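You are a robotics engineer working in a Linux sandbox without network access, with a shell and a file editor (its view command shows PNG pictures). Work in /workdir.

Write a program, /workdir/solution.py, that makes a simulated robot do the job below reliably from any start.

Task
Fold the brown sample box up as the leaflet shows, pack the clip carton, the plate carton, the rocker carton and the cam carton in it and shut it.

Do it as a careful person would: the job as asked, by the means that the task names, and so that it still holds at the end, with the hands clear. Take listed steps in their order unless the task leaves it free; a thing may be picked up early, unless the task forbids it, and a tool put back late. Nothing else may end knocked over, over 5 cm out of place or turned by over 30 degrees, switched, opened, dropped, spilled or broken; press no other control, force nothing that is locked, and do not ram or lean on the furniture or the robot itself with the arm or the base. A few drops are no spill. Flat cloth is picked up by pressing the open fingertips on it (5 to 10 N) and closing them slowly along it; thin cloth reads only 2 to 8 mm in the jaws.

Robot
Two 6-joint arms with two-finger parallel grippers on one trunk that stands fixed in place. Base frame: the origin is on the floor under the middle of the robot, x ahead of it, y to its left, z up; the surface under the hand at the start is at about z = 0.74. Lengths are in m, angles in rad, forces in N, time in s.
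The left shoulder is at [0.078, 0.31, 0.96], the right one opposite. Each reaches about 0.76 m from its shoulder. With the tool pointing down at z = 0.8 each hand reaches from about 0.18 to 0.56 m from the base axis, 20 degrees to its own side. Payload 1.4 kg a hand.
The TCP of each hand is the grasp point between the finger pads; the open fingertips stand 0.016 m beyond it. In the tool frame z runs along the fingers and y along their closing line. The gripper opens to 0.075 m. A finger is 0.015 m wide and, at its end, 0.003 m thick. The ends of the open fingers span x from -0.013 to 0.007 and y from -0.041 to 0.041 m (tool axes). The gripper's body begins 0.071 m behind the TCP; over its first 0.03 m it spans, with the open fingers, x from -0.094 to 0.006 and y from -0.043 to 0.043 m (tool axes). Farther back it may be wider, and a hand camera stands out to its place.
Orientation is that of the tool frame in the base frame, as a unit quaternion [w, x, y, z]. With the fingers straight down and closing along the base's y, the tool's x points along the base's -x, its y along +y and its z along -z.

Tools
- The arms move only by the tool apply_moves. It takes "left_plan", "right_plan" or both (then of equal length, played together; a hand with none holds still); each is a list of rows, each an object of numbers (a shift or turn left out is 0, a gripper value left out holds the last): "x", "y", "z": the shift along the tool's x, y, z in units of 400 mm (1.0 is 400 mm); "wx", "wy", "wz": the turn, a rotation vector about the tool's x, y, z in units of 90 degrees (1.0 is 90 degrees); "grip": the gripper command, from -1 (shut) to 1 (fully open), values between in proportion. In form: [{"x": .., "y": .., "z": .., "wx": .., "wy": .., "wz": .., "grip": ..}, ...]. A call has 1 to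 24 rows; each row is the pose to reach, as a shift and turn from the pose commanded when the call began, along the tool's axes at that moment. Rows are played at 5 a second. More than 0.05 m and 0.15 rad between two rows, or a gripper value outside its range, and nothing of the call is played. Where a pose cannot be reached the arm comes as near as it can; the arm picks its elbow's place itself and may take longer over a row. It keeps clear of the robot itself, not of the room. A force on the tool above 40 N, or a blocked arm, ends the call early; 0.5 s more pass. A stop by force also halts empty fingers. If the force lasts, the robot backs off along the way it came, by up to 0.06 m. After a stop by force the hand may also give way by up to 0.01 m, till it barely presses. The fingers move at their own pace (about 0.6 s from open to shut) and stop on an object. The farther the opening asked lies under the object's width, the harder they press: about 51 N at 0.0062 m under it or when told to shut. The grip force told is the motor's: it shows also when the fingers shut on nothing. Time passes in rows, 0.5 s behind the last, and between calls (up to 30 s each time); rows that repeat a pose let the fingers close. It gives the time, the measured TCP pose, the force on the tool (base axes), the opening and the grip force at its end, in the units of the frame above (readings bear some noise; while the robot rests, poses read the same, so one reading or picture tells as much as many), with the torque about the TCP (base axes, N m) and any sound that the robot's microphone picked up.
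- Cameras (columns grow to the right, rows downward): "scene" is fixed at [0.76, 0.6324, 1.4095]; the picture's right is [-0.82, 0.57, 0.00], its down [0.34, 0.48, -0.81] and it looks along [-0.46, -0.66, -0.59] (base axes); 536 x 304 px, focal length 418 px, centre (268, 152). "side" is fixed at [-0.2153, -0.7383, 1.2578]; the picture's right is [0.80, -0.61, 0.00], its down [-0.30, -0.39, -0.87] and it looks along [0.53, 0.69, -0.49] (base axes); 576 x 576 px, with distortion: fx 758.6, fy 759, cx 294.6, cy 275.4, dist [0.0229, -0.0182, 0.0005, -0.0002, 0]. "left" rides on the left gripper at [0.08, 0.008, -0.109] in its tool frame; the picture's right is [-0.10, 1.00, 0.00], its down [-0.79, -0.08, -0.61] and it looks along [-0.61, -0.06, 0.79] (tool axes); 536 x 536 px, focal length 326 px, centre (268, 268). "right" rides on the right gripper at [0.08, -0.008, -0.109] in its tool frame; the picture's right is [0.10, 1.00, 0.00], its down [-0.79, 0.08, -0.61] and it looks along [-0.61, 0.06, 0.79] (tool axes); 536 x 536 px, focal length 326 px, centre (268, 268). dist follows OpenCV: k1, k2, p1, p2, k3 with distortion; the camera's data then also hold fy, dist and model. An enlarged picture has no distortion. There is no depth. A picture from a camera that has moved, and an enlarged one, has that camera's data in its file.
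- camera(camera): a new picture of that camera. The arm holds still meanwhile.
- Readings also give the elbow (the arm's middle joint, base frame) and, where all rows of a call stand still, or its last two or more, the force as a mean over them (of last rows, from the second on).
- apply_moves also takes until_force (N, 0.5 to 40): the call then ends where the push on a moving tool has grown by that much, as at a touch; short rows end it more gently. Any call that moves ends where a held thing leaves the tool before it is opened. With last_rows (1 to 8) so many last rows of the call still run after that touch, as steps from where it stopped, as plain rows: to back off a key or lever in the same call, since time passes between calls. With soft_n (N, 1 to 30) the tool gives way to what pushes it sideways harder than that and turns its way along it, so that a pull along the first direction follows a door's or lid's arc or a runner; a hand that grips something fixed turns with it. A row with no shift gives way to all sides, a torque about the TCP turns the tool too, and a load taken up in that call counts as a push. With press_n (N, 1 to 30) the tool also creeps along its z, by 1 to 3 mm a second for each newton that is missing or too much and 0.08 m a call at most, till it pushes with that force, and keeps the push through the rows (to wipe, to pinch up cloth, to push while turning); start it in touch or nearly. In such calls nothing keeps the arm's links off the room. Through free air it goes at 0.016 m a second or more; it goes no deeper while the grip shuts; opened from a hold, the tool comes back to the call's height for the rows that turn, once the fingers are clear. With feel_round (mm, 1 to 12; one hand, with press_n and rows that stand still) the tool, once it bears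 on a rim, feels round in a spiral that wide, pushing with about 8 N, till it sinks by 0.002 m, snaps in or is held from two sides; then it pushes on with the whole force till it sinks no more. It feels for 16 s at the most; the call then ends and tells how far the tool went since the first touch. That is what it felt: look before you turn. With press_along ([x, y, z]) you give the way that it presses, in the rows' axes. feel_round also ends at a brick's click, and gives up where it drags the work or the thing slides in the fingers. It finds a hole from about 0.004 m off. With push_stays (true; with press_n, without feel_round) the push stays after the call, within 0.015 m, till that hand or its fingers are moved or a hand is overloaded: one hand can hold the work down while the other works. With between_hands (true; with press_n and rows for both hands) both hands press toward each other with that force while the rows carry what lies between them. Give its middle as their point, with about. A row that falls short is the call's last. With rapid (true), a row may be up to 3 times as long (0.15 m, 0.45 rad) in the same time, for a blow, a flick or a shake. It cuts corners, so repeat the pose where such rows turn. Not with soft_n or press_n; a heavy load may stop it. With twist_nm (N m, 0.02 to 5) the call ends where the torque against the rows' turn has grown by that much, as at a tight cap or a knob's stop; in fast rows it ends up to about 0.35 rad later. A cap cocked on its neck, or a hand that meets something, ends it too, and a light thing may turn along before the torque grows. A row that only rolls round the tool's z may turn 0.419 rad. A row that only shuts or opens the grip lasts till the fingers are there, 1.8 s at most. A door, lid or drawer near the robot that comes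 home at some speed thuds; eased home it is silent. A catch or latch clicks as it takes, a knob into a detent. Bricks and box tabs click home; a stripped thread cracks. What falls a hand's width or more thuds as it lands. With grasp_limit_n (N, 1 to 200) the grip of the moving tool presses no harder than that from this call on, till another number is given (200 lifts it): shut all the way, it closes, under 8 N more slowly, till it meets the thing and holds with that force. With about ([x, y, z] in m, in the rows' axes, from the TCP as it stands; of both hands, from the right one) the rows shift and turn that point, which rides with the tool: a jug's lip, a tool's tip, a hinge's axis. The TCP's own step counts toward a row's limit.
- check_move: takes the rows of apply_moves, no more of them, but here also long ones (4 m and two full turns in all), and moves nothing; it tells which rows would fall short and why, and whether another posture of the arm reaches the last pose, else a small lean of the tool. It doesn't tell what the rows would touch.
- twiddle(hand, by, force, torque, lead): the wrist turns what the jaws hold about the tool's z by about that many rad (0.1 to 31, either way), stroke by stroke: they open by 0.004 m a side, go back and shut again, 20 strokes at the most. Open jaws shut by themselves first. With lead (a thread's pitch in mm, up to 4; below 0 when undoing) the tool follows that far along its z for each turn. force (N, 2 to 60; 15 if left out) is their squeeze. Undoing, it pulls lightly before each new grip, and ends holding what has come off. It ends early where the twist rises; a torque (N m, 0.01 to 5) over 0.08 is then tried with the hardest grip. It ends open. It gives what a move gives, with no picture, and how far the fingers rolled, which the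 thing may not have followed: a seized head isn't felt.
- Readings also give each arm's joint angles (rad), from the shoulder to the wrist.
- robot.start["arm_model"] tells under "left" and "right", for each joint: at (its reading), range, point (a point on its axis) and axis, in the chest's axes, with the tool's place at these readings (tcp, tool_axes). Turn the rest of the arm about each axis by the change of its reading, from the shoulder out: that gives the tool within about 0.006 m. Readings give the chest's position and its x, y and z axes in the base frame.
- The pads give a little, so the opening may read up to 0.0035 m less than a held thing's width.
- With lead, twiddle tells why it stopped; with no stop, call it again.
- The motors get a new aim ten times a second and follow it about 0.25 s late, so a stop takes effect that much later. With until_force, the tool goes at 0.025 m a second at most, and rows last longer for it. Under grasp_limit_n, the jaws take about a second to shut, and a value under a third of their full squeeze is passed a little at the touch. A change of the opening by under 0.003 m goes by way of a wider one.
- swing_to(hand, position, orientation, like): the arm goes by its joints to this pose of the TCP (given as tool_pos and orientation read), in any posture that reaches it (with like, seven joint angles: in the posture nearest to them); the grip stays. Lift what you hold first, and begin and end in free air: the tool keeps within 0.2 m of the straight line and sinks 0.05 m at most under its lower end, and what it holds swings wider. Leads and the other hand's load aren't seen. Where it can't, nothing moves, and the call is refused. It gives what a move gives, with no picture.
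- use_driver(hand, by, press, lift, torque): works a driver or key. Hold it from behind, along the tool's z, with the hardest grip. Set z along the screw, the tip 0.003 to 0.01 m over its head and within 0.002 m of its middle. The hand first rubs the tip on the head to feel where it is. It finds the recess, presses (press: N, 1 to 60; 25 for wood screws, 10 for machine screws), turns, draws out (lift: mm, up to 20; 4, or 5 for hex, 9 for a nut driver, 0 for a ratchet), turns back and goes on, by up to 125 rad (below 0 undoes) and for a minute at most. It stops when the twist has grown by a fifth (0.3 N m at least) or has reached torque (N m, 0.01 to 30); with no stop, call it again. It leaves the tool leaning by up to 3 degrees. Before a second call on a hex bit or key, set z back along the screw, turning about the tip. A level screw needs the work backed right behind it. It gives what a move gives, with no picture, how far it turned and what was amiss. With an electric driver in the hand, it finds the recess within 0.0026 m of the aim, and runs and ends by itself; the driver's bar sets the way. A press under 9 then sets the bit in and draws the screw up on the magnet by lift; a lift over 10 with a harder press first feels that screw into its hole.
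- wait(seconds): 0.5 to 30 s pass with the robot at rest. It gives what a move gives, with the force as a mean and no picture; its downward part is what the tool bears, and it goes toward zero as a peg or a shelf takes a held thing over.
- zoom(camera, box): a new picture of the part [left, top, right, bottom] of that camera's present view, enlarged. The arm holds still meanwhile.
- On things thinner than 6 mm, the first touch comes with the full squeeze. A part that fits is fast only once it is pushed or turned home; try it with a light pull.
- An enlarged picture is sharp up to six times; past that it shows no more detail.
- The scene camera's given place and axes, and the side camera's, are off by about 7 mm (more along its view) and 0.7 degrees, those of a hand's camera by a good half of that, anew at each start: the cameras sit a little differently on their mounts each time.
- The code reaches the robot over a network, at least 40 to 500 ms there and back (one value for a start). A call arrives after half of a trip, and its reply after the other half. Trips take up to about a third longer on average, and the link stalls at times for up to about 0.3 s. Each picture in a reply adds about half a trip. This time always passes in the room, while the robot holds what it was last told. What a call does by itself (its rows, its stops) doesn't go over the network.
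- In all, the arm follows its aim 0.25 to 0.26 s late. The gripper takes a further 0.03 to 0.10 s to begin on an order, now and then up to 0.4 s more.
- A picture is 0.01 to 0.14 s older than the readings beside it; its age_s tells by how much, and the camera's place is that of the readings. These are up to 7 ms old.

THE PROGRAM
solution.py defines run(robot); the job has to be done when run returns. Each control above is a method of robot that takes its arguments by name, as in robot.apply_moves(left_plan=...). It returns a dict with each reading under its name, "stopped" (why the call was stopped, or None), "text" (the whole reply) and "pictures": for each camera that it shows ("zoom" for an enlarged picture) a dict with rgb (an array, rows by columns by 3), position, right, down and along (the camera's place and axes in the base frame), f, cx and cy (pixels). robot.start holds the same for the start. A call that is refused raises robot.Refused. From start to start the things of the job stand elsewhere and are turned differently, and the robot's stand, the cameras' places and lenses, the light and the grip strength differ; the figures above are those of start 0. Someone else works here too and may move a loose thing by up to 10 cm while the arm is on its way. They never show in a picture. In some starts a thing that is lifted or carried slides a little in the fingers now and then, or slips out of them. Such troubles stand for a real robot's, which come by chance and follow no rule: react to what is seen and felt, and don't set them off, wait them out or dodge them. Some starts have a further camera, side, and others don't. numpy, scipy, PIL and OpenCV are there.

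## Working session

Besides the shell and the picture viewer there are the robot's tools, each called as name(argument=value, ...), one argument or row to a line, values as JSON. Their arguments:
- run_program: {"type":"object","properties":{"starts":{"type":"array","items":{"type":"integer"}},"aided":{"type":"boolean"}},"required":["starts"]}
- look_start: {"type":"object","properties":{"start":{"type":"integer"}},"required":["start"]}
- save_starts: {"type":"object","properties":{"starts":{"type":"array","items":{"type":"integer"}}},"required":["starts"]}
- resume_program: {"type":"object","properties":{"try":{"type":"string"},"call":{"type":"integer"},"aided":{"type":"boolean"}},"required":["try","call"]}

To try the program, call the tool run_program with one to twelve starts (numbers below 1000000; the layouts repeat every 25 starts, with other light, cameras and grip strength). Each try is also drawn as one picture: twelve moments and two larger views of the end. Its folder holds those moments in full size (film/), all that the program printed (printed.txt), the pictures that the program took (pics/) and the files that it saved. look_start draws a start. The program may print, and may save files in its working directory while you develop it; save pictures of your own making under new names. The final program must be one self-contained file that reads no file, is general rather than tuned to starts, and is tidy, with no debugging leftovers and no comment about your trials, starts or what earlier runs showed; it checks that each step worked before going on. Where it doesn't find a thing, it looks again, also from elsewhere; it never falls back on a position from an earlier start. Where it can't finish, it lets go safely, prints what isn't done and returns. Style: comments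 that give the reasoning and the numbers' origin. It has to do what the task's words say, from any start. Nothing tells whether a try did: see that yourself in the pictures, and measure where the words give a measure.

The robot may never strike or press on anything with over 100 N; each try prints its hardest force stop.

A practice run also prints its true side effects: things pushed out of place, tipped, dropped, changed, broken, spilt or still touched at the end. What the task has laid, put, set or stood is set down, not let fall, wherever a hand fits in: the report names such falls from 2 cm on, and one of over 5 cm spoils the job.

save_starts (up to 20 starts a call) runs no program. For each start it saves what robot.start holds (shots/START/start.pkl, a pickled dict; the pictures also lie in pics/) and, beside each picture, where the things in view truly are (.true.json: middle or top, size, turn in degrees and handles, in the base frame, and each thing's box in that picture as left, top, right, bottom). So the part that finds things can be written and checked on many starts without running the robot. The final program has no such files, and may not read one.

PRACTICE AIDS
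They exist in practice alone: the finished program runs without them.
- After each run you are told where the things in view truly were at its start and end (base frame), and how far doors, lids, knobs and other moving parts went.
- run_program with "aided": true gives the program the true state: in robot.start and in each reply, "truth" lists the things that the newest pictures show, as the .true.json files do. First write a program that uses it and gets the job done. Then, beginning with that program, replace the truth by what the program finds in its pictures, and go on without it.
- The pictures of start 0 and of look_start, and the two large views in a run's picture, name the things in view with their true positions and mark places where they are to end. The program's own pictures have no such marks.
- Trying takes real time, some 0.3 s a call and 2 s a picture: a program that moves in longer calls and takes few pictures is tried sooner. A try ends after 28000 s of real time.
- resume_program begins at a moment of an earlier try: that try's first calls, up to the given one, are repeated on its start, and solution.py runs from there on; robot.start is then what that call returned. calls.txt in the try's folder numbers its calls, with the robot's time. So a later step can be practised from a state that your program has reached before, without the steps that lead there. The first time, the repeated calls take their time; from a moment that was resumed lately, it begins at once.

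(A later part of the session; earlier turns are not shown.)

run_program(
  starts=[215,223,225,226,227,230,232,234,235,237,241,249],
  aided=true,
)

```text
start 215: the program ran to its end; ended at 1946 s after 1236 calls; force stops 2, the hardest at 40 N; side effects: none; picture: runs/076_start215/film.png
truly, at the start (base frame, m): brown sample box middle [0.287, -0.12, 0.741], turned 123.0 degrees; clip carton middle [0.455, 0.035, 0.75], turned 109.0 degrees; brown sample box inside top [0.286, -0.12, 0.743], turned 123.0 degrees; plate carton middle [0.548, 0.073, 0.75], turned 143.0 degrees; rocker carton middle [0.631, 0.092, 0.75], turned -37.0 degrees; cam carton middle [0.56, -0.068, 0.75], turned 140.0 degrees; brown sample box left side middle [0.342, -0.202, 0.741], turned to 0.0 degrees (shut 90.0, open 0.0); brown sample box left front ear middle [0.427, -0.147, 0.741], turned to -0.0 degrees (shut 90.0, open 0.0); leaflet middle [0.498, -0.332, 0.873], turned -135.0 degrees; brown sample box left back ear middle [0.259, -0.256, 0.741], turned to 0.0 degrees (shut 90.0, open 0.0); brown sample box front wall middle [0.371, -0.065, 0.741], turned to -0.0 degrees (shut 90.0, open 0.0); brown sample box wall top middle [0.392, -0.051, 0.741], turned to -0.0 degrees (shut 90.0, open 0.0); brown sample box back wall middle [0.204, -0.174, 0.741], turned to -0.0 degrees (shut 90.0, open 0.0); brown sample box inner wall middle [0.414, -0.037, 0.741], turned to 0.0 degrees (shut 90.0, open 0.0); brown sample box right side middle [0.233, -0.037, 0.741], turned to 0.0 degrees (shut 90.0, open 0.0); brown sample box right front ear middle [0.318, 0.019, 0.741], turned to -0.0 degrees (shut 90.0, open 0.0)
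truly, at the end (base frame, m): brown sample box middle [0.361, -0.06, 0.741], turned 162.0 degrees; clip carton middle [0.335, -0.031, 0.753], turned 159.0 degrees; brown sample box inside top [0.361, -0.062, 0.743], turned 162.0 degrees; plate carton middle [0.388, -0.104, 0.753], turned 162.0 degrees; rocker carton middle [0.401, -0.049, 0.753], turned -19.0 degrees; cam carton middle [0.32, -0.087, 0.753], turned 163.0 degrees; leaflet middle [0.507, -0.341, 0.873], turned -136.0 degrees; brown sample box left back ear middle [0.387, -0.145, 0.764], turned to 91.4 degrees (shut 90.0, open 0.0); brown sample box back wall middle [0.337, -0.134, 0.764], turned to 87.5 degrees (shut 90.0, open 0.0); brown sample box right back ear middle [0.29, -0.113, 0.764], turned to 91.4 degrees (shut 90.0, open 0.0); brown sample box lid middle [0.359, -0.067, 0.785], turned to 93.6 degrees (shut 90.0, open 0.0); brown sample box left lid wing middle [0.428, -0.087, 0.768], turned to 90.1 degrees (shut 90.0, open 0.0); brown sample box left side middle [0.434, -0.084, 0.764], turned to 89.4 degrees (shut 90.0, open 0.0); cap nut middle [0.612, 0.308, 0.748], turned -135.0 degrees; brown sample box right lid wing middle [0.292, -0.041, 0.768], turned to 90.3 degrees (shut 90.0, open 0.0); brown sample box right side middle [0.289, -0.036, 0.764], turned to 89.4 degrees (shut 90.0, open 0.0)
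truly, parts that move: brown sample box left side turns from 90 (shut) to 0 (open) degrees: 0 at the start, 0 to 134.9 on the way, 89.4 at the end; brown sample box left front ear turns from 90 (shut) to 0 (open) degrees: -0 at the start, -0.8 to 164.2 on the way, 89.6 at the end; brown sample box left back ear turns from 90 (shut) to 0 (open) degrees: 0 at the start, -0.8 to 172 on the way, 91.4 at the end; brown sample box front wall turns from 90 (shut) to 0 (open) degrees: -0 at the start, -0.1 to 91.6 on the way, 89.6 at the end; brown sample box wall top turns from 90 (shut) to 0 (open) degrees: -0 at the start, -0.1 to 79.3 on the way, 75 at the end; brown sample box back wall turns from 90 (shut) to 0 (open) degrees: -0 at the start, -0.6 to 87.5 on the way, 87.5 at the end; brown sample box inner wall turns from 90 (shut) to 0 (open) degrees: 0 at the start, 0 to 122.9 on the way, 103.8 at the end; brown sample box right side turns from 90 (shut) to 0 (open) degrees: 0 at the start, 0 to 133.2 on the way, 89.4 at the end
Setback at the right side: stopped in row 6 (right hand): the force on the tool passed its limit at 40 N (the readings are from after the stop); the commanded pose is now the measured one
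Setback at the right side: stopped in row 6 (right hand): the force on the tool passed its limit at 40 N (the readings are from after the stop); the commanded pose is now the measured one
Setback at the left back ear: the box has been moved
Setback at the left back ear: the box has been moved
Setback at the front wall: stopped in row 10 (right hand): the arm was blocked; the commanded pose is now the measured one
The box is folded, packed and shut.

start 223: the program ran to its end; ended at 1555 s after 964 calls; force stops 1, the hardest at 40 N; side effects: none; picture: runs/076_start223/film.png
truly, at the start (base frame, m): brown sample box middle [0.364, -0.167, 0.741], turned 155.0 degrees; clip carton middle [0.591, 0.182, 0.75], turned -170.0 degrees; brown sample box inside top [0.363, -0.169, 0.743], turned 155.0 degrees; plate carton middle [0.33, 0.15, 0.75], turned -35.0 degrees; rocker carton middle [0.427, 0.077, 0.75], turned 82.0 degrees; cam carton middle [0.351, 0.243, 0.75], turned -81.0 degrees; brown sample box right side middle [0.274, -0.125, 0.741], turned to 0.0 degrees (shut 90.0, open 0.0); rocker middle [0.455, 0.353, 0.747], turned -84.0 degrees; brown sample box right front ear middle [0.318, -0.033, 0.741], turned to -0.0 degrees (shut 90.0, open 0.0); cap nut middle [0.315, 0.4, 0.748], turned -90.0 degrees; dimmer knob middle [0.38, 0.4, 0.747], turned -90.0 degrees; brown sample box right back ear middle [0.233, -0.214, 0.741], turned to 0.0 degrees (shut 90.0, open 0.0); brown sample box front wall middle [0.406, -0.078, 0.741], turned to -0.0 degrees (shut 90.0, open 0.0); brown sample box wall top middle [0.417, -0.054, 0.741], turned to -0.0 degrees (shut 90.0, open 0.0); rocker middle [0.455, 0.409, 0.747], turned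 -94.0 degrees; brown sample box inner wall middle [0.428, -0.031, 0.741], turned to 0.0 degrees (shut 90.0, open 0.0)
truly, at the end (base frame, m): brown sample box middle [0.403, -0.048, 0.741], turned 161.0 degrees; clip carton middle [0.421, -0.089, 0.753], turned 161.0 degrees; brown sample box inside top [0.403, -0.05, 0.743], turned 161.0 degrees; plate carton middle [0.441, -0.038, 0.753], turned 161.0 degrees; rocker carton middle [0.382, -0.013, 0.753], turned 160.0 degrees; cam carton middle [0.361, -0.066, 0.753], turned -20.0 degrees; cap nut middle [0.315, 0.4, 0.748], turned -90.0 degrees; dimmer knob middle [0.38, 0.4, 0.747], turned -90.0 degrees; rocker middle [0.455, 0.353, 0.747], turned -84.0 degrees; rocker middle [0.455, 0.409, 0.747], turned -94.0 degrees; rocker middle [0.455, 0.465, 0.747], turned -87.0 degrees; earth bar middle [0.535, 0.425, 0.747], turned -86.0 degrees; brown sample box back wall middle [0.378, -0.121, 0.764], turned to 87.8 degrees (shut 90.0, open 0.0); brown sample box left back ear middle [0.428, -0.134, 0.764], turned to 90.7 degrees (shut 90.0, open 0.0); brown sample box right back ear middle [0.331, -0.1, 0.764], turned to 90.6 degrees (shut 90.0, open 0.0); module grid middle [0.32, 0.63, 0.744], turned -89.0 degrees
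truly, parts that move: brown sample box right side turns from 90 (shut) to 0 (open) degrees: 0 at the start, 0 to 133.2 on the way, 89.1 at the end; brown sample box right front ear turns from 90 (shut) to 0 (open) degrees: -0 at the start, -0.3 to 161.7 on the way, 89.6 at the end; brown sample box right back ear turns from 90 (shut) to 0 (open) degrees: 0 at the start, -0.3 to 172 on the way, 90.6 at the end; brown sample box front wall turns from 90 (shut) to 0 (open) degrees: -0 at the start, -0.1 to 91.8 on the way, 89.5 at the end; brown sample box wall top turns from 90 (shut) to 0 (open) degrees: -0 at the start, -0.1 to 79.8 on the way, 77.6 at the end; brown sample box inner wall turns from 90 (shut) to 0 (open) degrees: 0 at the start, -0.4 to 121 on the way, 101.2 at the end; brown sample box back wall turns from 90 (shut) to 0 (open) degrees: -0 at the start, -0.4 to 87.8 on the way, 87.8 at the end; brown sample box left side turns from 90 (shut) to 0 (open) degrees: -0 at the start, -0 to 121.4 on the way, 89.1 at the end
Setback at the right lid wing: stopped in row 6 (right hand): the force on the tool passed its limit at 40 N (the readings are from after the stop); the commanded pose is now the measured one
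Setback at the plate carton: the plate carton is not in the jaws
The box is folded, packed and shut.

start 225: the program ran to its end; ended at 1685 s after 1035 calls; force stops 0; side effects: none; picture: runs/076_start225/film.png
truly, at the start (base frame, m): brown sample box middle [0.317, -0.194, 0.741], turned 133.0 degrees; clip carton middle [0.49, -0.001, 0.75], turned 163.0 degrees; brown sample box inside top [0.315, -0.195, 0.743], turned 133.0 degrees; plate carton middle [0.35, 0.058, 0.75], turned -57.0 degrees; rocker carton middle [0.539, 0.073, 0.75], turned -168.0 degrees; cam carton middle [0.445, 0.105, 0.75], turned 134.0 degrees; brown sample box left side middle [0.384, -0.267, 0.741], turned to 0.0 degrees (shut 90.0, open 0.0); brown sample box front wall middle [0.39, -0.127, 0.741], turned to -0.0 degrees (shut 90.0, open 0.0); brown sample box back wall middle [0.244, -0.261, 0.741], turned to -0.0 degrees (shut 90.0, open 0.0); brown sample box right side middle [0.25, -0.121, 0.741], turned to 0.0 degrees (shut 90.0, open 0.0); brown sample box left front ear middle [0.459, -0.198, 0.741], turned to -0.0 degrees (shut 90.0, open 0.0); brown sample box left back ear middle [0.311, -0.333, 0.741], turned to 0.0 degrees (shut 90.0, open 0.0); brown sample box wall top middle [0.409, -0.109, 0.741], turned to -0.0 degrees (shut 90.0, open 0.0); leaflet middle [0.532, -0.296, 0.873], turned -138.0 degrees; brown sample box inner wall middle [0.428, -0.092, 0.741], turned to 0.0 degrees (shut 90.0, open 0.0); brown sample box right front ear middle [0.325, -0.052, 0.741], turned to -0.0 degrees (shut 90.0, open 0.0)
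truly, at the end (base frame, m): brown sample box middle [0.361, 0.028, 0.741], turned -171.0 degrees; clip carton middle [0.385, 0.057, 0.753], turned -171.0 degrees; brown sample box inside top [0.361, 0.026, 0.743], turned -171.0 degrees; plate carton middle [0.394, -0.002, 0.753], turned -171.0 degrees; rocker carton middle [0.328, -0.01, 0.753], turned -172.0 degrees; cam carton middle [0.323, 0.048, 0.753], turned -171.0 degrees; leaflet middle [0.535, -0.302, 0.873], turned -136.0 degrees; brown sample box wall top middle [0.349, 0.101, 0.787], turned to 79.1 degrees (shut 90.0, open 0.0); brown sample box front wall middle [0.349, 0.104, 0.764], turned to 89.5 degrees (shut 90.0, open 0.0); brown sample box left front ear middle [0.397, 0.108, 0.764], turned to 89.6 degrees (shut 90.0, open 0.0); brown sample box inner wall middle [0.35, 0.097, 0.766], turned to 99.8 degrees (shut 90.0, open 0.0); brown sample box lid flap middle [0.351, 0.093, 0.768], turned to 87.2 degrees (shut 90.0, open 0.0); brown sample box right front ear middle [0.302, 0.093, 0.764], turned to 89.6 degrees (shut 90.0, open 0.0); cap nut middle [0.612, 0.308, 0.748], turned -135.0 degrees; brown sample box right back ear middle [0.321, -0.052, 0.764], turned to 90.6 degrees (shut 90.0, open 0.0); brown sample box back wall middle [0.372, -0.049, 0.764], turned to 87.8 degrees (shut 90.0, open 0.0)
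truly, parts that move: brown sample box left side turns from 90 (shut) to 0 (open) degrees: 0 at the start, 0 to 122.5 on the way, 89.1 at the end; brown sample box front wall turns from 90 (shut) to 0 (open) degrees: -0 at the start, -0.1 to 91.7 on the way, 89.5 at the end; brown sample box back wall turns from 90 (shut) to 0 (open) degrees: -0 at the start, -0.3 to 87.8 on the way, 87.8 at the end; brown sample box right side turns from 90 (shut) to 0 (open) degrees: 0 at the start, 0 to 134.9 on the way, 89.1 at the end; brown sample box left front ear turns from 90 (shut) to 0 (open) degrees: -0 at the start, -0 to 164.8 on the way, 89.6 at the end; brown sample box left back ear turns from 90 (shut) to 0 (open) degrees: 0 at the start, 0 to 172 on the way, 90.6 at the end; brown sample box wall top turns from 90 (shut) to 0 (open) degrees: -0 at the start, -0.1 to 91.5 on the way, 79.1 at the end; brown sample box inner wall turns from 90 (shut) to 0 (open) degrees: 0 at the start, -0.6 to 109 on the way, 99.8 at the end
The box is folded, packed and shut.

start 226: the program ran to its end; ended at 1462 s after 949 calls; force stops 1, the hardest at 40 N; side effects: none; picture: runs/076_start226/film.png
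truly, at the start (base frame, m): brown sample box middle [0.363, -0.128, 0.741], turned 132.0 degrees; clip carton middle [0.607, 0.066, 0.75], turned 123.0 degrees; brown sample box inside top [0.362, -0.129, 0.743], turned 132.0 degrees; plate carton middle [0.458, 0.108, 0.75], turned -107.0 degrees; rocker carton middle [0.611, -0.043, 0.75], turned 123.0 degrees; cam carton middle [0.587, 0.16, 0.75], turned -11.0 degrees; brown sample box back wall middle [0.289, -0.194, 0.741], turned to -0.0 degrees (shut 90.0, open 0.0); brown sample box left back ear middle [0.356, -0.268, 0.741], turned to 0.0 degrees (shut 90.0, open 0.0); brown sample box left side middle [0.429, -0.202, 0.741], turned to 0.0 degrees (shut 90.0, open 0.0); brown sample box lid middle [0.219, -0.257, 0.741], turned to 0.0 degrees (shut 90.0, open 0.0); brown sample box left lid wing middle [0.277, -0.325, 0.741], turned to 0.0 degrees (shut 90.0, open 0.0); brown sample box right back ear middle [0.224, -0.12, 0.741], turned to 0.0 degrees (shut 90.0, open 0.0); brown sample box right side middle [0.297, -0.054, 0.741], turned to 0.0 degrees (shut 90.0, open 0.0); brown sample box front wall middle [0.437, -0.062, 0.741], turned to -0.0 degrees (shut 90.0, open 0.0); brown sample box left front ear middle [0.505, -0.134, 0.741], turned to -0.0 degrees (shut 90.0, open 0.0); brown sample box right lid wing middle [0.158, -0.193, 0.741], turned to 0.0 degrees (shut 90.0, open 0.0)
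truly, at the end (base frame, m): brown sample box middle [0.358, 0.01, 0.741], turned 178.0 degrees; clip carton middle [0.33, 0.036, 0.753], turned -3.0 degrees; brown sample box inside top [0.358, 0.008, 0.743], turned 178.0 degrees; plate carton middle [0.324, -0.025, 0.753], turned -2.0 degrees; rocker carton middle [0.393, -0.02, 0.753], turned 179.0 degrees; cam carton middle [0.392, 0.038, 0.753], turned -2.0 degrees; leaflet middle [0.613, -0.277, 0.873], turned -136.0 degrees; brown sample box wall top middle [0.361, 0.083, 0.787], turned to 78.5 degrees (shut 90.0, open 0.0); brown sample box right front ear middle [0.313, 0.085, 0.764], turned to 89.6 degrees (shut 90.0, open 0.0); brown sample box front wall middle [0.361, 0.086, 0.764], turned to 89.5 degrees (shut 90.0, open 0.0); brown sample box inner wall middle [0.361, 0.079, 0.766], turned to 100.4 degrees (shut 90.0, open 0.0); brown sample box lid flap middle [0.361, 0.075, 0.767], turned to 87.7 degrees (shut 90.0, open 0.0); brown sample box left front ear middle [0.409, 0.081, 0.764], turned to 89.6 degrees (shut 90.0, open 0.0); brown sample box back wall middle [0.356, -0.068, 0.764], turned to 88.3 degrees (shut 90.0, open 0.0); brown sample box right back ear middle [0.304, -0.061, 0.764], turned to 91.2 degrees (shut 90.0, open 0.0); brown sample box left back ear middle [0.407, -0.065, 0.764], turned to 91.2 degrees (shut 90.0, open 0.0)
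truly, parts that move: brown sample box back wall turns from 90 (shut) to 0 (open) degrees: -0 at the start, -0.5 to 88.3 on the way, 88.3 at the end; brown sample box left back ear turns from 90 (shut) to 0 (open) degrees: 0 at the start, 0 to 172 on the way, 91.2 at the end; brown sample box left side turns from 90 (shut) to 0 (open) degrees: 0 at the start, 0 to 118.3 on the way, 89.1 at the end; brown sample box lid turns from 90 (shut) to 0 (open) degrees: 0 at the start, -1.1 to 92.1 on the way, 92.1 at the end; brown sample box left lid wing turns from 90 (shut) to 0 (open) degrees: 0 at the start, 0 to 124.1 on the way, 90 at the end; brown sample box right back ear turns from 90 (shut) to 0 (open) degrees: 0 at the start, -1.3 to 172 on the way, 91.2 at the end; brown sample box right side turns from 90 (shut) to 0 (open) degrees: 0 at the start, 0 to 132.5 on the way, 89.1 at the end; brown sample box front wall turns from 90 (shut) to 0 (open) degrees: -0 at the start, -0.2 to 91.8 on the way, 89.5 at the end
Setback at the left side: stopped in row 6 (right hand): the force on the tool passed its limit at 40 N (the readings are from after the stop); the commanded pose is now the measured one
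Setback at the front wall: stopped in row 10 (right hand): the arm was blocked; the commanded pose is now the measured one
Setback at the rocker carton: the rocker carton is not in the jaws
The box is folded, packed and shut.

start 227: the program ran to its end; ended at 1991 s after 1225 calls; force stops 0; side effects: none; picture: runs/076_start227/film.png
truly, at the start (base frame, m): brown sample box middle [0.364, -0.184, 0.741], turned 180.0 degrees; clip carton middle [0.63, 0.226, 0.75], turned 122.0 degrees; brown sample box inside top [0.364, -0.186, 0.743], turned 180.0 degrees; plate carton middle [0.537, 0.124, 0.75], turned -75.0 degrees; rocker carton middle [0.395, 0.051, 0.75], turned -22.0 degrees; cam carton middle [0.465, 0.154, 0.75], turned -69.0 degrees; cap nut middle [0.365, 0.35, 0.748], turned -90.0 degrees; brown sample box right side middle [0.265, -0.183, 0.741], turned to -0.0 degrees (shut 90.0, open 0.0); dimmer knob middle [0.43, 0.35, 0.747], turned -90.0 degrees; brown sample box right front ear middle [0.266, -0.082, 0.741], turned to -0.0 degrees (shut 90.0, open 0.0); rocker middle [0.505, 0.303, 0.747], turned -84.0 degrees; brown sample box front wall middle [0.365, -0.085, 0.741], turned to -0.0 degrees (shut 90.0, open 0.0); brown sample box wall top middle [0.365, -0.059, 0.741], turned to -0.0 degrees (shut 90.0, open 0.0); brown sample box right back ear middle [0.264, -0.282, 0.741], turned to 0.0 degrees (shut 90.0, open 0.0); cap nut middle [0.365, 0.41, 0.748], turned -90.0 degrees; brown sample box back wall middle [0.363, -0.283, 0.741], turned to -0.0 degrees (shut 90.0, open 0.0)
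truly, at the end (base frame, m): brown sample box middle [0.33, -0.208, 0.741], turned -162.0 degrees; clip carton middle [0.299, -0.202, 0.753], turned 17.0 degrees; brown sample box inside top [0.33, -0.21, 0.743], turned -162.0 degrees; plate carton middle [0.309, -0.253, 0.753], turned 18.0 degrees; rocker carton middle [0.372, -0.227, 0.753], turned -162.0 degrees; cam carton middle [0.353, -0.176, 0.753], turned -162.0 degrees; brown sample box right back ear middle [0.304, -0.294, 0.764], turned to 90.6 degrees (shut 90.0, open 0.0); brown sample box back wall middle [0.354, -0.282, 0.764], turned to 88.0 degrees (shut 90.0, open 0.0); cap nut middle [0.365, 0.35, 0.748], turned -90.0 degrees; cap nut middle [0.365, 0.41, 0.748], turned -90.0 degrees; brown sample box lid middle [0.332, -0.215, 0.786], turned to 92.3 degrees (shut 90.0, open 0.0); brown sample box left back ear middle [0.401, -0.262, 0.763], turned to 89.5 degrees (shut 90.0, open 0.0); dimmer knob middle [0.43, 0.35, 0.747], turned -90.0 degrees; brown sample box right lid wing middle [0.262, -0.234, 0.769], turned to 89.7 degrees (shut 90.0, open 0.0); lamp lens middle [0.43, 0.41, 0.746], turned -90.0 degrees; brown sample box right side middle [0.257, -0.232, 0.764], turned to 89.1 degrees (shut 90.0, open 0.0)
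truly, parts that move: brown sample box right side turns from 90 (shut) to 0 (open) degrees: -0 at the start, -0 to 128.5 on the way, 89.1 at the end; brown sample box right front ear turns from 90 (shut) to 0 (open) degrees: -0 at the start, -1 to 156.3 on the way, 89.6 at the end; brown sample box front wall turns from 90 (shut) to 0 (open) degrees: -0 at the start, -0.1 to 91.9 on the way, 89.5 at the end; brown sample box wall top turns from 90 (shut) to 0 (open) degrees: -0 at the start, -0.1 to 80.6 on the way, 78.6 at the end; brown sample box right back ear turns from 90 (shut) to 0 (open) degrees: 0 at the start, -0.9 to 172 on the way, 90.6 at the end; brown sample box back wall turns from 90 (shut) to 0 (open) degrees: -0 at the start, -0.6 to 88 on the way, 88 at the end; brown sample box inner wall turns from 90 (shut) to 0 (open) degrees: 0 at the start, 0 to 123.3 on the way, 100.3 at the end; brown sample box left back ear turns from 90 (shut) to 0 (open) degrees: 0 at the start, 0 to 172 on the way, 89.5 at the end
Setback at the rocker carton: the rocker carton is not in the jaws
Setback at the front wall: stopped in row 10 (right hand): the arm was blocked; the commanded pose is now the measured one
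Setback at the plate carton: the box has been moved
Setback at the plate carton: the box has been moved
Setback at the clip carton: the fingers did not get to their place (down)
Setback at the clip carton: the fingers did not get to their place (down)
Setback at the clip carton: the fingers did not get to their place (down)
The box is folded, packed and shut.

start 230: the program ran to its end; ended at 1614 s after 1016 calls; force stops 1, the hardest at 40 N; side effects: none; picture: runs/076_start230/film.png
truly, at the start (base frame, m): brown sample box middle [0.428, -0.076, 0.741], turned 110.0 degrees; clip carton middle [0.644, 0.016, 0.75], turned -5.0 degrees; brown sample box inside top [0.427, -0.076, 0.743], turned 110.0 degrees; plate carton middle [0.539, 0.096, 0.75], turned -9.0 degrees; rocker carton middle [0.707, 0.223, 0.75], turned 46.0 degrees; cam carton middle [0.605, 0.178, 0.75], turned -88.0 degrees; brown sample box back wall middle [0.335, -0.11, 0.741], turned to -0.0 degrees (shut 90.0, open 0.0); brown sample box lid middle [0.247, -0.143, 0.741], turned to -0.0 degrees (shut 90.0, open 0.0); brown sample box left back ear middle [0.37, -0.203, 0.741], turned to 0.0 degrees (shut 90.0, open 0.0); brown sample box right back ear middle [0.301, -0.017, 0.741], turned to 0.0 degrees (shut 90.0, open 0.0); brown sample box left lid wing middle [0.276, -0.228, 0.741], turned to 0.0 degrees (shut 90.0, open 0.0); brown sample box right lid wing middle [0.213, -0.061, 0.741], turned to 0.0 degrees (shut 90.0, open 0.0); brown sample box lid flap middle [0.163, -0.174, 0.741], turned to 0.0 degrees (shut 90.0, open 0.0); brown sample box left side middle [0.463, -0.169, 0.741], turned to -0.0 degrees (shut 90.0, open 0.0); brown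 sample box right side middle [0.394, 0.017, 0.741], turned to 0.0 degrees (shut 90.0, open 0.0); brown sample box right front ear middle [0.489, 0.053, 0.741], turned to -0.0 degrees (shut 90.0, open 0.0)
truly, at the end (base frame, m): brown sample box middle [0.359, -0.085, 0.741], turned -173.0 degrees; clip carton middle [0.395, -0.116, 0.753], turned 6.0 degrees; brown sample box inside top [0.36, -0.086, 0.743], turned -173.0 degrees; plate carton middle [0.329, -0.12, 0.753], turned 7.0 degrees; rocker carton middle [0.382, -0.059, 0.753], turned 8.0 degrees; cam carton middle [0.323, -0.067, 0.753], turned -172.0 degrees; brown sample box right back ear middle [0.318, -0.164, 0.764], turned to 89.8 degrees (shut 90.0, open 0.0); brown sample box back wall middle [0.369, -0.162, 0.764], turned to 87.3 degrees (shut 90.0, open 0.0); brown sample box left back ear middle [0.419, -0.151, 0.764], turned to 89.5 degrees (shut 90.0, open 0.0); brown sample box lid middle [0.36, -0.092, 0.785], turned to 93.8 degrees (shut 90.0, open 0.0); brown sample box right lid wing middle [0.289, -0.098, 0.768], turned to 90.9 degrees (shut 90.0, open 0.0); brown sample box right side middle [0.283, -0.094, 0.764], turned to 89.3 degrees (shut 90.0, open 0.0); leaflet middle [0.631, -0.298, 0.873], turned -128.0 degrees; brown sample box left lid wing middle [0.431, -0.08, 0.768], turned to 90.3 degrees (shut 90.0, open 0.0); brown sample box left side middle [0.435, -0.075, 0.764], turned to 89.7 degrees (shut 90.0, open 0.0); brown sample box wall top middle [0.35, -0.012, 0.787], turned to 79.8 degrees (shut 90.0, open 0.0)
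truly, parts that move: brown sample box back wall turns from 90 (shut) to 0 (open) degrees: -0 at the start, -0.4 to 87.3 on the way, 87.3 at the end; brown sample box lid turns from 90 (shut) to 0 (open) degrees: -0 at the start, -1.4 to 93.8 on the way, 93.8 at the end; brown sample box left back ear turns from 90 (shut) to 0 (open) degrees: 0 at the start, 0 to 172 on the way, 89.5 at the end; brown sample box right back ear turns from 90 (shut) to 0 (open) degrees: 0 at the start, 0 to 172 on the way, 89.8 at the end; brown sample box left lid wing turns from 90 (shut) to 0 (open) degrees: 0 at the start, 0 to 126.8 on the way, 90.3 at the end; brown sample box right lid wing turns from 90 (shut) to 0 (open) degrees: 0 at the start, 0 to 135 on the way, 90.9 at the end; brown sample box lid flap turns from 90 (shut) to 0 (open) degrees: 0 at the start, 0 to 101.2 on the way, 85.9 at the end; brown sample box left side turns from 90 (shut) to 0 (open) degrees: -0 at the start, -0 to 133.2 on the way, 89.7 at the end
Setback at the right side: stopped in row 17 (right hand): the force on the tool passed its limit at 40 N (the readings are from after the stop); the commanded pose is now the measured one
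Setback at the front wall: stopped in row 9 (right hand): the arm was blocked; the commanded pose is now the measured one
Setback at the box: a hand fell short
The box is folded, packed and shut.

start 232: the program ran to its end; ended at 1827 s after 981 calls; force stops 1, the hardest at 40 N; side effects: none; picture: runs/076_start232/film.png
truly, at the start (base frame, m): brown sample box middle [0.391, -0.185, 0.741], turned 169.0 degrees; clip carton middle [0.47, 0.06, 0.75], turned 67.0 degrees; brown sample box inside top [0.39, -0.187, 0.743], turned 169.0 degrees; plate carton middle [0.387, 0.057, 0.75], turned 42.0 degrees; rocker carton middle [0.602, 0.137, 0.75], turned -176.0 degrees; cam carton middle [0.457, 0.147, 0.75], turned -68.0 degrees; brown sample box right front ear middle [0.314, -0.066, 0.741], turned to -0.0 degrees (shut 90.0, open 0.0); brown sample box right side middle [0.294, -0.166, 0.741], turned to -0.0 degrees (shut 90.0, open 0.0); brown sample box inner wall middle [0.42, -0.038, 0.741], turned to 0.0 degrees (shut 90.0, open 0.0); brown sample box wall top middle [0.415, -0.063, 0.741], turned to 0.0 degrees (shut 90.0, open 0.0); brown sample box right back ear middle [0.274, -0.263, 0.741], turned to 0.0 degrees (shut 90.0, open 0.0); cap nut middle [0.365, 0.35, 0.748], turned -90.0 degrees; brown sample box front wall middle [0.41, -0.088, 0.741], turned to -0.0 degrees (shut 90.0, open 0.0); brown sample box back wall middle [0.371, -0.283, 0.741], turned to -0.0 degrees (shut 90.0, open 0.0); dimmer knob middle [0.43, 0.35, 0.747], turned -90.0 degrees; rocker middle [0.505, 0.303, 0.747], turned -84.0 degrees
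truly, at the end (base frame, m): brown sample box middle [0.335, -0.119, 0.741], turned -170.0 degrees; clip carton middle [0.374, -0.147, 0.753], turned -170.0 degrees; brown sample box inside top [0.335, -0.12, 0.743], turned -170.0 degrees; plate carton middle [0.299, -0.095, 0.753], turned 10.0 degrees; rocker carton middle [0.307, -0.158, 0.753], turned -170.0 degrees; cam carton middle [0.361, -0.083, 0.753], turned -169.0 degrees; cap nut middle [0.365, 0.35, 0.748], turned -90.0 degrees; dimmer knob middle [0.43, 0.35, 0.747], turned -90.0 degrees; brown sample box right back ear middle [0.297, -0.199, 0.764], turned to 90.5 degrees (shut 90.0, open 0.0); brown sample box back wall middle [0.348, -0.195, 0.764], turned to 88.4 degrees (shut 90.0, open 0.0); rocker middle [0.505, 0.359, 0.747], turned -94.0 degrees; brown sample box left back ear middle [0.398, -0.182, 0.764], turned to 89.4 degrees (shut 90.0, open 0.0); rocker middle [0.505, 0.303, 0.747], turned -84.0 degrees; module grid middle [0.37, 0.58, 0.744], turned -89.0 degrees; brown sample box lid middle [0.336, -0.125, 0.785], turned to 92.5 degrees (shut 90.0, open 0.0); brown sample box right lid wing middle [0.264, -0.135, 0.768], turned to 90.3 degrees (shut 90.0, open 0.0)
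truly, parts that move: brown sample box right front ear turns from 90 (shut) to 0 (open) degrees: -0 at the start, -0.3 to 153.9 on the way, 89.6 at the end; brown sample box right side turns from 90 (shut) to 0 (open) degrees: -0 at the start, -0 to 127.3 on the way, 89.3 at the end; brown sample box inner wall turns from 90 (shut) to 0 (open) degrees: 0 at the start, 0 to 123.1 on the way, 98.5 at the end; brown sample box wall top turns from 90 (shut) to 0 (open) degrees: 0 at the start, -0.2 to 80.6 on the way, 80.5 at the end; brown sample box right back ear turns from 90 (shut) to 0 (open) degrees: 0 at the start, -0.3 to 172 on the way, 90.5 at the end; brown sample box front wall turns from 90 (shut) to 0 (open) degrees: -0 at the start, -0.1 to 92 on the way, 89.4 at the end; brown sample box back wall turns from 90 (shut) to 0 (open) degrees: -0 at the start, -0.4 to 88.4 on the way, 88.4 at the end; brown sample box left front ear turns from 90 (shut) to 0 (open) degrees: -0 at the start, -0 to 169.9 on the way, 89.6 at the end
Setback at the right side: stopped in row 3 (right hand): the force on the tool passed its limit at 40 N (the readings are from after the stop); the commanded pose is now the measured one
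Setback at the front wall: stopped in row 9 (right hand): the arm was blocked; the commanded pose is now the measured one
The box is folded, packed and shut.

start 234: the program ran to its end; ended at 1603 s after 1001 calls; force stops 1, the hardest at 40 N; side effects: none; picture: runs/076_start234/film.png
truly, at the start (base frame, m): brown sample box middle [0.518, -0.032, 0.742], turned 128.0 degrees; clip carton middle [0.496, 0.16, 0.75], turned -147.0 degrees; brown sample box inside top [0.517, -0.033, 0.743], turned 128.0 degrees; plate carton middle [0.698, 0.14, 0.75], turned 147.0 degrees; rocker carton middle [0.583, 0.202, 0.75], turned 82.0 degrees; cam carton middle [0.646, 0.255, 0.75], turned -18.0 degrees; brown sample box right lid wing middle [0.309, -0.082, 0.742], turned to 0.0 degrees (shut 90.0, open 0.0); brown sample box lid middle [0.366, -0.15, 0.742], turned to 0.0 degrees (shut 90.0, open 0.0); brown sample box right back ear middle [0.38, -0.014, 0.742], turned to 0.0 degrees (shut 90.0, open 0.0); brown sample box lid flap middle [0.295, -0.205, 0.742], turned to 0.0 degrees (shut 90.0, open 0.0); brown sample box back wall middle [0.44, -0.093, 0.742], turned to -0.0 degrees (shut 90.0, open 0.0); brown sample box left lid wing middle [0.418, -0.223, 0.742], turned to 0.0 degrees (shut 90.0, open 0.0); brown sample box right side middle [0.458, 0.046, 0.742], turned to 0.0 degrees (shut 90.0, open 0.0); brown sample box left back ear middle [0.501, -0.171, 0.742], turned to 0.0 degrees (shut 90.0, open 0.0); brown sample box left side middle [0.579, -0.11, 0.742], turned to -0.0 degrees (shut 90.0, open 0.0); leaflet middle [0.585, -0.306, 0.873], turned -130.0 degrees
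truly, at the end (base frame, m): brown sample box middle [0.361, -0.054, 0.741], turned 178.0 degrees; clip carton middle [0.329, -0.086, 0.753], turned 180.0 degrees; brown sample box inside top [0.361, -0.055, 0.743], turned 178.0 degrees; plate carton middle [0.389, -0.088, 0.753], turned 178.0 degrees; rocker carton middle [0.394, -0.033, 0.753], turned -2.0 degrees; cam carton middle [0.333, -0.031, 0.753], turned -2.0 degrees; leaflet middle [0.587, -0.309, 0.873], turned -131.0 degrees; brown sample box back wall middle [0.359, -0.131, 0.764], turned to 88.4 degrees (shut 90.0, open 0.0); brown sample box right back ear middle [0.308, -0.125, 0.764], turned to 91.3 degrees (shut 90.0, open 0.0); brown sample box left back ear middle [0.411, -0.128, 0.764], turned to 91.3 degrees (shut 90.0, open 0.0); brown sample box lid middle [0.361, -0.06, 0.786], turned to 92.0 degrees (shut 90.0, open 0.0); brown sample box right lid wing middle [0.289, -0.055, 0.769], turned to 90.3 degrees (shut 90.0, open 0.0); brown sample box right side middle [0.285, -0.051, 0.764], turned to 89.1 degrees (shut 90.0, open 0.0); brown sample box left lid wing middle [0.433, -0.059, 0.769], turned to 89.7 degrees (shut 90.0, open 0.0); brown sample box left side middle [0.438, -0.056, 0.764], turned to 89.1 degrees (shut 90.0, open 0.0); brown sample box wall top middle [0.364, 0.02, 0.787], turned to 77.4 degrees (shut 90.0, open 0.0)
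truly, parts that move: brown sample box right lid wing turns from 90 (shut) to 0 (open) degrees: 0 at the start, 0 to 126.6 on the way, 90.3 at the end; brown sample box lid turns from 90 (shut) to 0 (open) degrees: 0 at the start, -1.2 to 92 on the way, 92 at the end; brown sample box right back ear turns from 90 (shut) to 0 (open) degrees: 0 at the start, -0.7 to 172 on the way, 91.3 at the end; brown sample box lid flap turns from 90 (shut) to 0 (open) degrees: 0 at the start, 0 to 99.2 on the way, 87.9 at the end; brown sample box back wall turns from 90 (shut) to 0 (open) degrees: -0 at the start, -0.5 to 88.4 on the way, 88.4 at the end; brown sample box left lid wing turns from 90 (shut) to 0 (open) degrees: 0 at the start, 0 to 121.8 on the way, 89.7 at the end; brown sample box right side turns from 90 (shut) to 0 (open) degrees: 0 at the start, 0 to 131.7 on the way, 89.1 at the end; brown sample box left back ear turns from 90 (shut) to 0 (open) degrees: 0 at the start, -0.5 to 172 on the way, 91.3 at the end
Setback at the right side: stopped in row 6 (right hand): the force on the tool passed its limit at 40 N (the readings are from after the stop); the commanded pose is now the measured one
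Setback at the front wall: stopped in row 9 (right hand): the arm was blocked; the commanded pose is now the measured one
The box is folded, packed and shut.

start 235: the program ran to its end; ended at 1887 s after 1045 calls; force stops 7, the hardest at 40 N; side effects: none; picture: runs/076_start235/film.png
truly, at the start (base frame, m): brown sample box middle [0.292, -0.084, 0.741], turned 133.0 degrees; clip carton middle [0.547, 0.169, 0.75], turned -62.0 degrees; brown sample box inside top [0.291, -0.086, 0.743], turned 133.0 degrees; plate carton middle [0.689, 0.069, 0.75], turned -47.0 degrees; rocker carton middle [0.417, 0.129, 0.75], turned -44.0 degrees; cam carton middle [0.523, -0.07, 0.75], turned -24.0 degrees; brown sample box left side middle [0.36, -0.157, 0.741], turned to 0.0 degrees (shut 90.0, open 0.0); brown sample box left back ear middle [0.287, -0.224, 0.741], turned to 0.0 degrees (shut 90.0, open 0.0); leaflet middle [0.471, -0.34, 0.873], turned -134.0 degrees; brown sample box left front ear middle [0.434, -0.088, 0.741], turned to -0.0 degrees (shut 90.0, open 0.0); brown sample box back wall middle [0.219, -0.152, 0.741], turned to -0.0 degrees (shut 90.0, open 0.0); brown sample box right front ear middle [0.3, 0.057, 0.741], turned to -0.0 degrees (shut 90.0, open 0.0); brown sample box front wall middle [0.365, -0.017, 0.741], turned to -0.0 degrees (shut 90.0, open 0.0); brown sample box left lid wing middle [0.209, -0.283, 0.741], turned to 0.0 degrees (shut 90.0, open 0.0); brown sample box wall top middle [0.384, 0.001, 0.741], turned to -0.0 degrees (shut 90.0, open 0.0); brown sample box inner wall middle [0.403, 0.018, 0.741], turned to 0.0 degrees (shut 90.0, open 0.0)
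truly, at the end (base frame, m): brown sample box middle [0.481, 0.001, 0.741], turned 141.0 degrees; clip carton middle [0.568, 0.327, 0.75], turned 1.0 degrees; brown sample box inside top [0.48, 0.0, 0.743], turned 141.0 degrees; plate carton middle [0.689, 0.069, 0.75], turned -47.0 degrees; rocker carton middle [0.63, 0.266, 0.75], turned 0.0 degrees; cam carton middle [0.57, -0.11, 0.75], turned -38.0 degrees; leaflet middle [0.471, -0.34, 0.873], turned -134.0 degrees; brown sample box lid flap middle [0.307, -0.211, 0.757], turned to 57.2 degrees (shut 90.0, open 0.0); brown sample box left lid wing middle [0.411, -0.196, 0.759], turned to 92.5 degrees (shut 90.0, open 0.0); brown sample box lid middle [0.358, -0.148, 0.742], turned to -0.0 degrees (shut 90.0, open 0.0); brown sample box right lid wing middle [0.301, -0.105, 0.759], turned to 91.6 degrees (shut 90.0, open 0.0); brown sample box left back ear middle [0.475, -0.087, 0.764], turned to 92.5 degrees (shut 90.0, open 0.0); brown sample box right front ear middle [0.49, 0.089, 0.765], turned to 89.6 degrees (shut 90.0, open 0.0); brown sample box back wall middle [0.418, -0.076, 0.742], turned to 0.0 degrees (shut 90.0, open 0.0); brown sample box right side middle [0.422, 0.05, 0.764], turned to 88.7 degrees (shut 90.0, open 0.0); cap nut middle [0.647, 0.343, 0.748], turned -135.0 degrees
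truly, parts that move: brown sample box left side turns from 90 (shut) to 0 (open) degrees: 0 at the start, 0 to 134.7 on the way, 88.7 at the end; brown sample box left back ear turns from 90 (shut) to 0 (open) degrees: 0 at the start, -3.2 to 172 on the way, 92.5 at the end; brown sample box left front ear turns from 90 (shut) to 0 (open) degrees: -0 at the start, -3.1 to 164.3 on the way, 89.6 at the end; brown sample box back wall turns from 90 (shut) to 0 (open) degrees: -0 at the start, -0.3 to 0.3 on the way, 0 at the end; brown sample box right front ear turns from 90 (shut) to 0 (open) degrees: -0 at the start, -0 to 168.8 on the way, 89.6 at the end; brown sample box front wall turns from 90 (shut) to 0 (open) degrees: -0 at the start, -0.1 to 91.6 on the way, 89.4 at the end; brown sample box left lid wing turns from 90 (shut) to 0 (open) degrees: 0 at the start, 0 to 124.3 on the way, 92.5 at the end; brown sample box wall top turns from 90 (shut) to 0 (open) degrees: -0 at the start, -0.1 to 97.4 on the way, 81.4 at the end
Setback at the right side: stopped in row 6 (right hand): the force on the tool passed its limit at 40 N (the readings are from after the stop); the commanded pose is now the measured one
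Setback at the right side: stopped in row 6 (right hand): the force on the tool passed its limit at 40 N (the readings are from after the stop); the commanded pose is now the measured one
Setback at the right side: stopped in row 6 (right hand): the force on the tool passed its limit at 40 N (the readings are from after the stop); the commanded pose is now the measured one
Setback at the right lid wing: stopped in row 2 (right hand): the force on the tool passed its limit at 40 N (the readings are from after the stop); the commanded pose is now the measured one
Setback at the right lid wing: stopped in row 3 (right hand): the force on the tool passed its limit at 40 N (the readings are from after the stop); the commanded pose is now the measured one
Setback at the right lid wing: stopped in row 2 (right hand): the force on the tool passed its limit at 40 N (the readings are from after the stop); the commanded pose is now the measured one
Setback at the right lid wing: stopped in row 2 (right hand): the force on the tool passed its limit at 40 N (the readings are from after the stop); the commanded pose is now the measured one
Not done: the clip carton is not packed; the plate carton is not packed; the rocker carton is not packed; the cam carton is not packed; the back wall is not folded home; the lid is not folded home

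start 237: the program ran to its end; ended at 879 s after 564 calls; force stops 2, the hardest at 40 N; side effects: none; picture: runs/076_start237/film.png
truly, at the start (base frame, m): brown sample box middle [0.263, 0.242, 0.741], turned 180.0 degrees; clip carton middle [0.426, 0.407, 0.75], turned 130.0 degrees; brown sample box inside top [0.263, 0.24, 0.743], turned 180.0 degrees; plate carton middle [0.455, 0.228, 0.75], turned 55.0 degrees; rocker carton middle [0.545, 0.504, 0.75], turned -163.0 degrees; cam carton middle [0.289, 0.506, 0.75], turned -24.0 degrees; brown sample box lid flap middle [0.261, -0.041, 0.741], turned to 0.0 degrees (shut 90.0, open 0.0); brown sample box lid middle [0.262, 0.049, 0.741], turned to 0.0 degrees (shut 90.0, open 0.0); brown sample box inner wall middle [0.264, 0.393, 0.741], turned to 0.0 degrees (shut 90.0, open 0.0); brown sample box wall top middle [0.264, 0.367, 0.741], turned to -0.0 degrees (shut 90.0, open 0.0); brown sample box left lid wing middle [0.351, 0.045, 0.741], turned to 0.0 degrees (shut 90.0, open 0.0); brown sample box front wall middle [0.264, 0.341, 0.741], turned to -0.0 degrees (shut 90.0, open 0.0); brown sample box left front ear middle [0.363, 0.343, 0.741], turned to -0.0 degrees (shut 90.0, open 0.0); brown sample box right lid wing middle [0.173, 0.046, 0.741], turned to 0.0 degrees (shut 90.0, open 0.0); brown sample box back wall middle [0.262, 0.143, 0.741], turned to -0.0 degrees (shut 90.0, open 0.0); brown sample box right front ear middle [0.165, 0.344, 0.741], turned to -0.0 degrees (shut 90.0, open 0.0)
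truly, at the end (base frame, m): brown sample box middle [0.347, 0.056, 0.742], turned 122.0 degrees; clip carton middle [0.426, 0.407, 0.75], turned 130.0 degrees; brown sample box inside top [0.346, 0.056, 0.743], turned 122.0 degrees; plate carton middle [0.448, 0.493, 0.75], turned 179.0 degrees; rocker carton middle [0.545, 0.504, 0.75], turned -163.0 degrees; cam carton middle [0.289, 0.506, 0.75], turned -24.0 degrees; brown sample box right front ear middle [0.382, 0.141, 0.769], turned to 86.2 degrees (shut 90.0, open 0.0); brown sample box right side middle [0.304, 0.125, 0.764], turned to 78.5 degrees (shut 90.0, open 0.0); rocker middle [0.405, 0.603, 0.747], turned -84.0 degrees; brown sample box left lid wing middle [0.229, -0.124, 0.742], turned to 0.2 degrees (shut 90.0, open 0.0); brown sample box inner wall middle [0.474, 0.136, 0.749], turned to 4.5 degrees (shut 90.0, open 0.0); brown sample box wall top middle [0.453, 0.123, 0.742], turned to 11.0 degrees (shut 90.0, open 0.0); dimmer knob middle [0.33, 0.65, 0.747], turned -90.0 degrees; brown sample box front wall middle [0.431, 0.109, 0.742], turned to 0.1 degrees (shut 90.0, open 0.0); cap nut middle [0.265, 0.65, 0.748], turned -90.0 degrees; brown sample box right back ear middle [0.257, 0.066, 0.769], turned to 92.9 degrees (shut 90.0, open 0.0)
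truly, parts that move: brown sample box lid flap turns from 90 (shut) to 0 (open) degrees: 0 at the start, 0 to 0.5 on the way, 0.4 at the end; brown sample box lid turns from 90 (shut) to 0 (open) degrees: 0 at the start, -0.1 to 0.1 on the way, -0 at the end; brown sample box inner wall turns from 90 (shut) to 0 (open) degrees: 0 at the start, 0 to 15.6 on the way, 4.5 at the end; brown sample box wall top turns from 90 (shut) to 0 (open) degrees: -0 at the start, -0.2 to 27.6 on the way, 11 at the end; brown sample box left lid wing turns from 90 (shut) to 0 (open) degrees: 0 at the start, 0 to 0.2 on the way, 0.2 at the end; brown sample box front wall turns from 90 (shut) to 0 (open) degrees: -0 at the start, -0.2 to 0.7 on the way, 0.1 at the end; brown sample box left front ear turns from 90 (shut) to 0 (open) degrees: -0 at the start, -0.7 to 170.2 on the way, 89.4 at the end; brown sample box right lid wing turns from 90 (shut) to 0 (open) degrees: 0 at the start, -0.1 to 0.3 on the way, -0 at the end
Setback at the right side: stopped in row 6 (left hand): the force on the tool passed its limit at 40 N (the readings are from after the stop); the commanded pose is now the measured one
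Setback at the inner wall: stopped in row 6 (left hand): the force on the tool passed its limit at 40 N (the readings are from after the stop); the commanded pose is now the measured one
Not done: the clip carton is not packed; the plate carton is not packed; the rocker carton is not packed; the cam carton is not packed; the front wall is not folded home; the right lid wing is not folded home; the left lid wing is not folded home; the lid flap is not folded home; the back wall is not folded home; the lid is not folded home

start 241: the program ran to its end; ended at 1355 s after 671 calls; force stops 0; side effects: none; picture: runs/076_start241/film.png
truly, at the start (base frame, m): brown sample box middle [0.306, -0.087, 0.741], turned 120.0 degrees; clip carton middle [0.566, 0.257, 0.75], turned 39.0 degrees; brown sample box inside top [0.305, -0.088, 0.743], turned 120.0 degrees; plate carton middle [0.496, 0.146, 0.75], turned 88.0 degrees; rocker carton middle [0.654, -0.031, 0.75], turned 163.0 degrees; cam carton middle [0.387, 0.129, 0.75], turned 162.0 degrees; brown sample box right front ear middle [0.345, 0.05, 0.741], turned to -0.0 degrees (shut 90.0, open 0.0); brown sample box back wall middle [0.221, -0.137, 0.741], turned to -0.0 degrees (shut 90.0, open 0.0); brown sample box right side middle [0.256, -0.001, 0.741], turned to 0.0 degrees (shut 90.0, open 0.0); brown sample box right back ear middle [0.171, -0.051, 0.741], turned to 0.0 degrees (shut 90.0, open 0.0); brown sample box left side middle [0.356, -0.173, 0.741], turned to 0.0 degrees (shut 90.0, open 0.0); brown sample box front wall middle [0.392, -0.037, 0.741], turned to -0.0 degrees (shut 90.0, open 0.0); brown sample box inner wall middle [0.437, -0.011, 0.741], turned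 to 0.0 degrees (shut 90.0, open 0.0); brown sample box left back ear middle [0.271, -0.222, 0.741], turned to 0.0 degrees (shut 90.0, open 0.0); brown sample box wall top middle [0.415, -0.024, 0.741], turned to -0.0 degrees (shut 90.0, open 0.0); brown sample box lid middle [0.139, -0.184, 0.741], turned to 0.0 degrees (shut 90.0, open 0.0)
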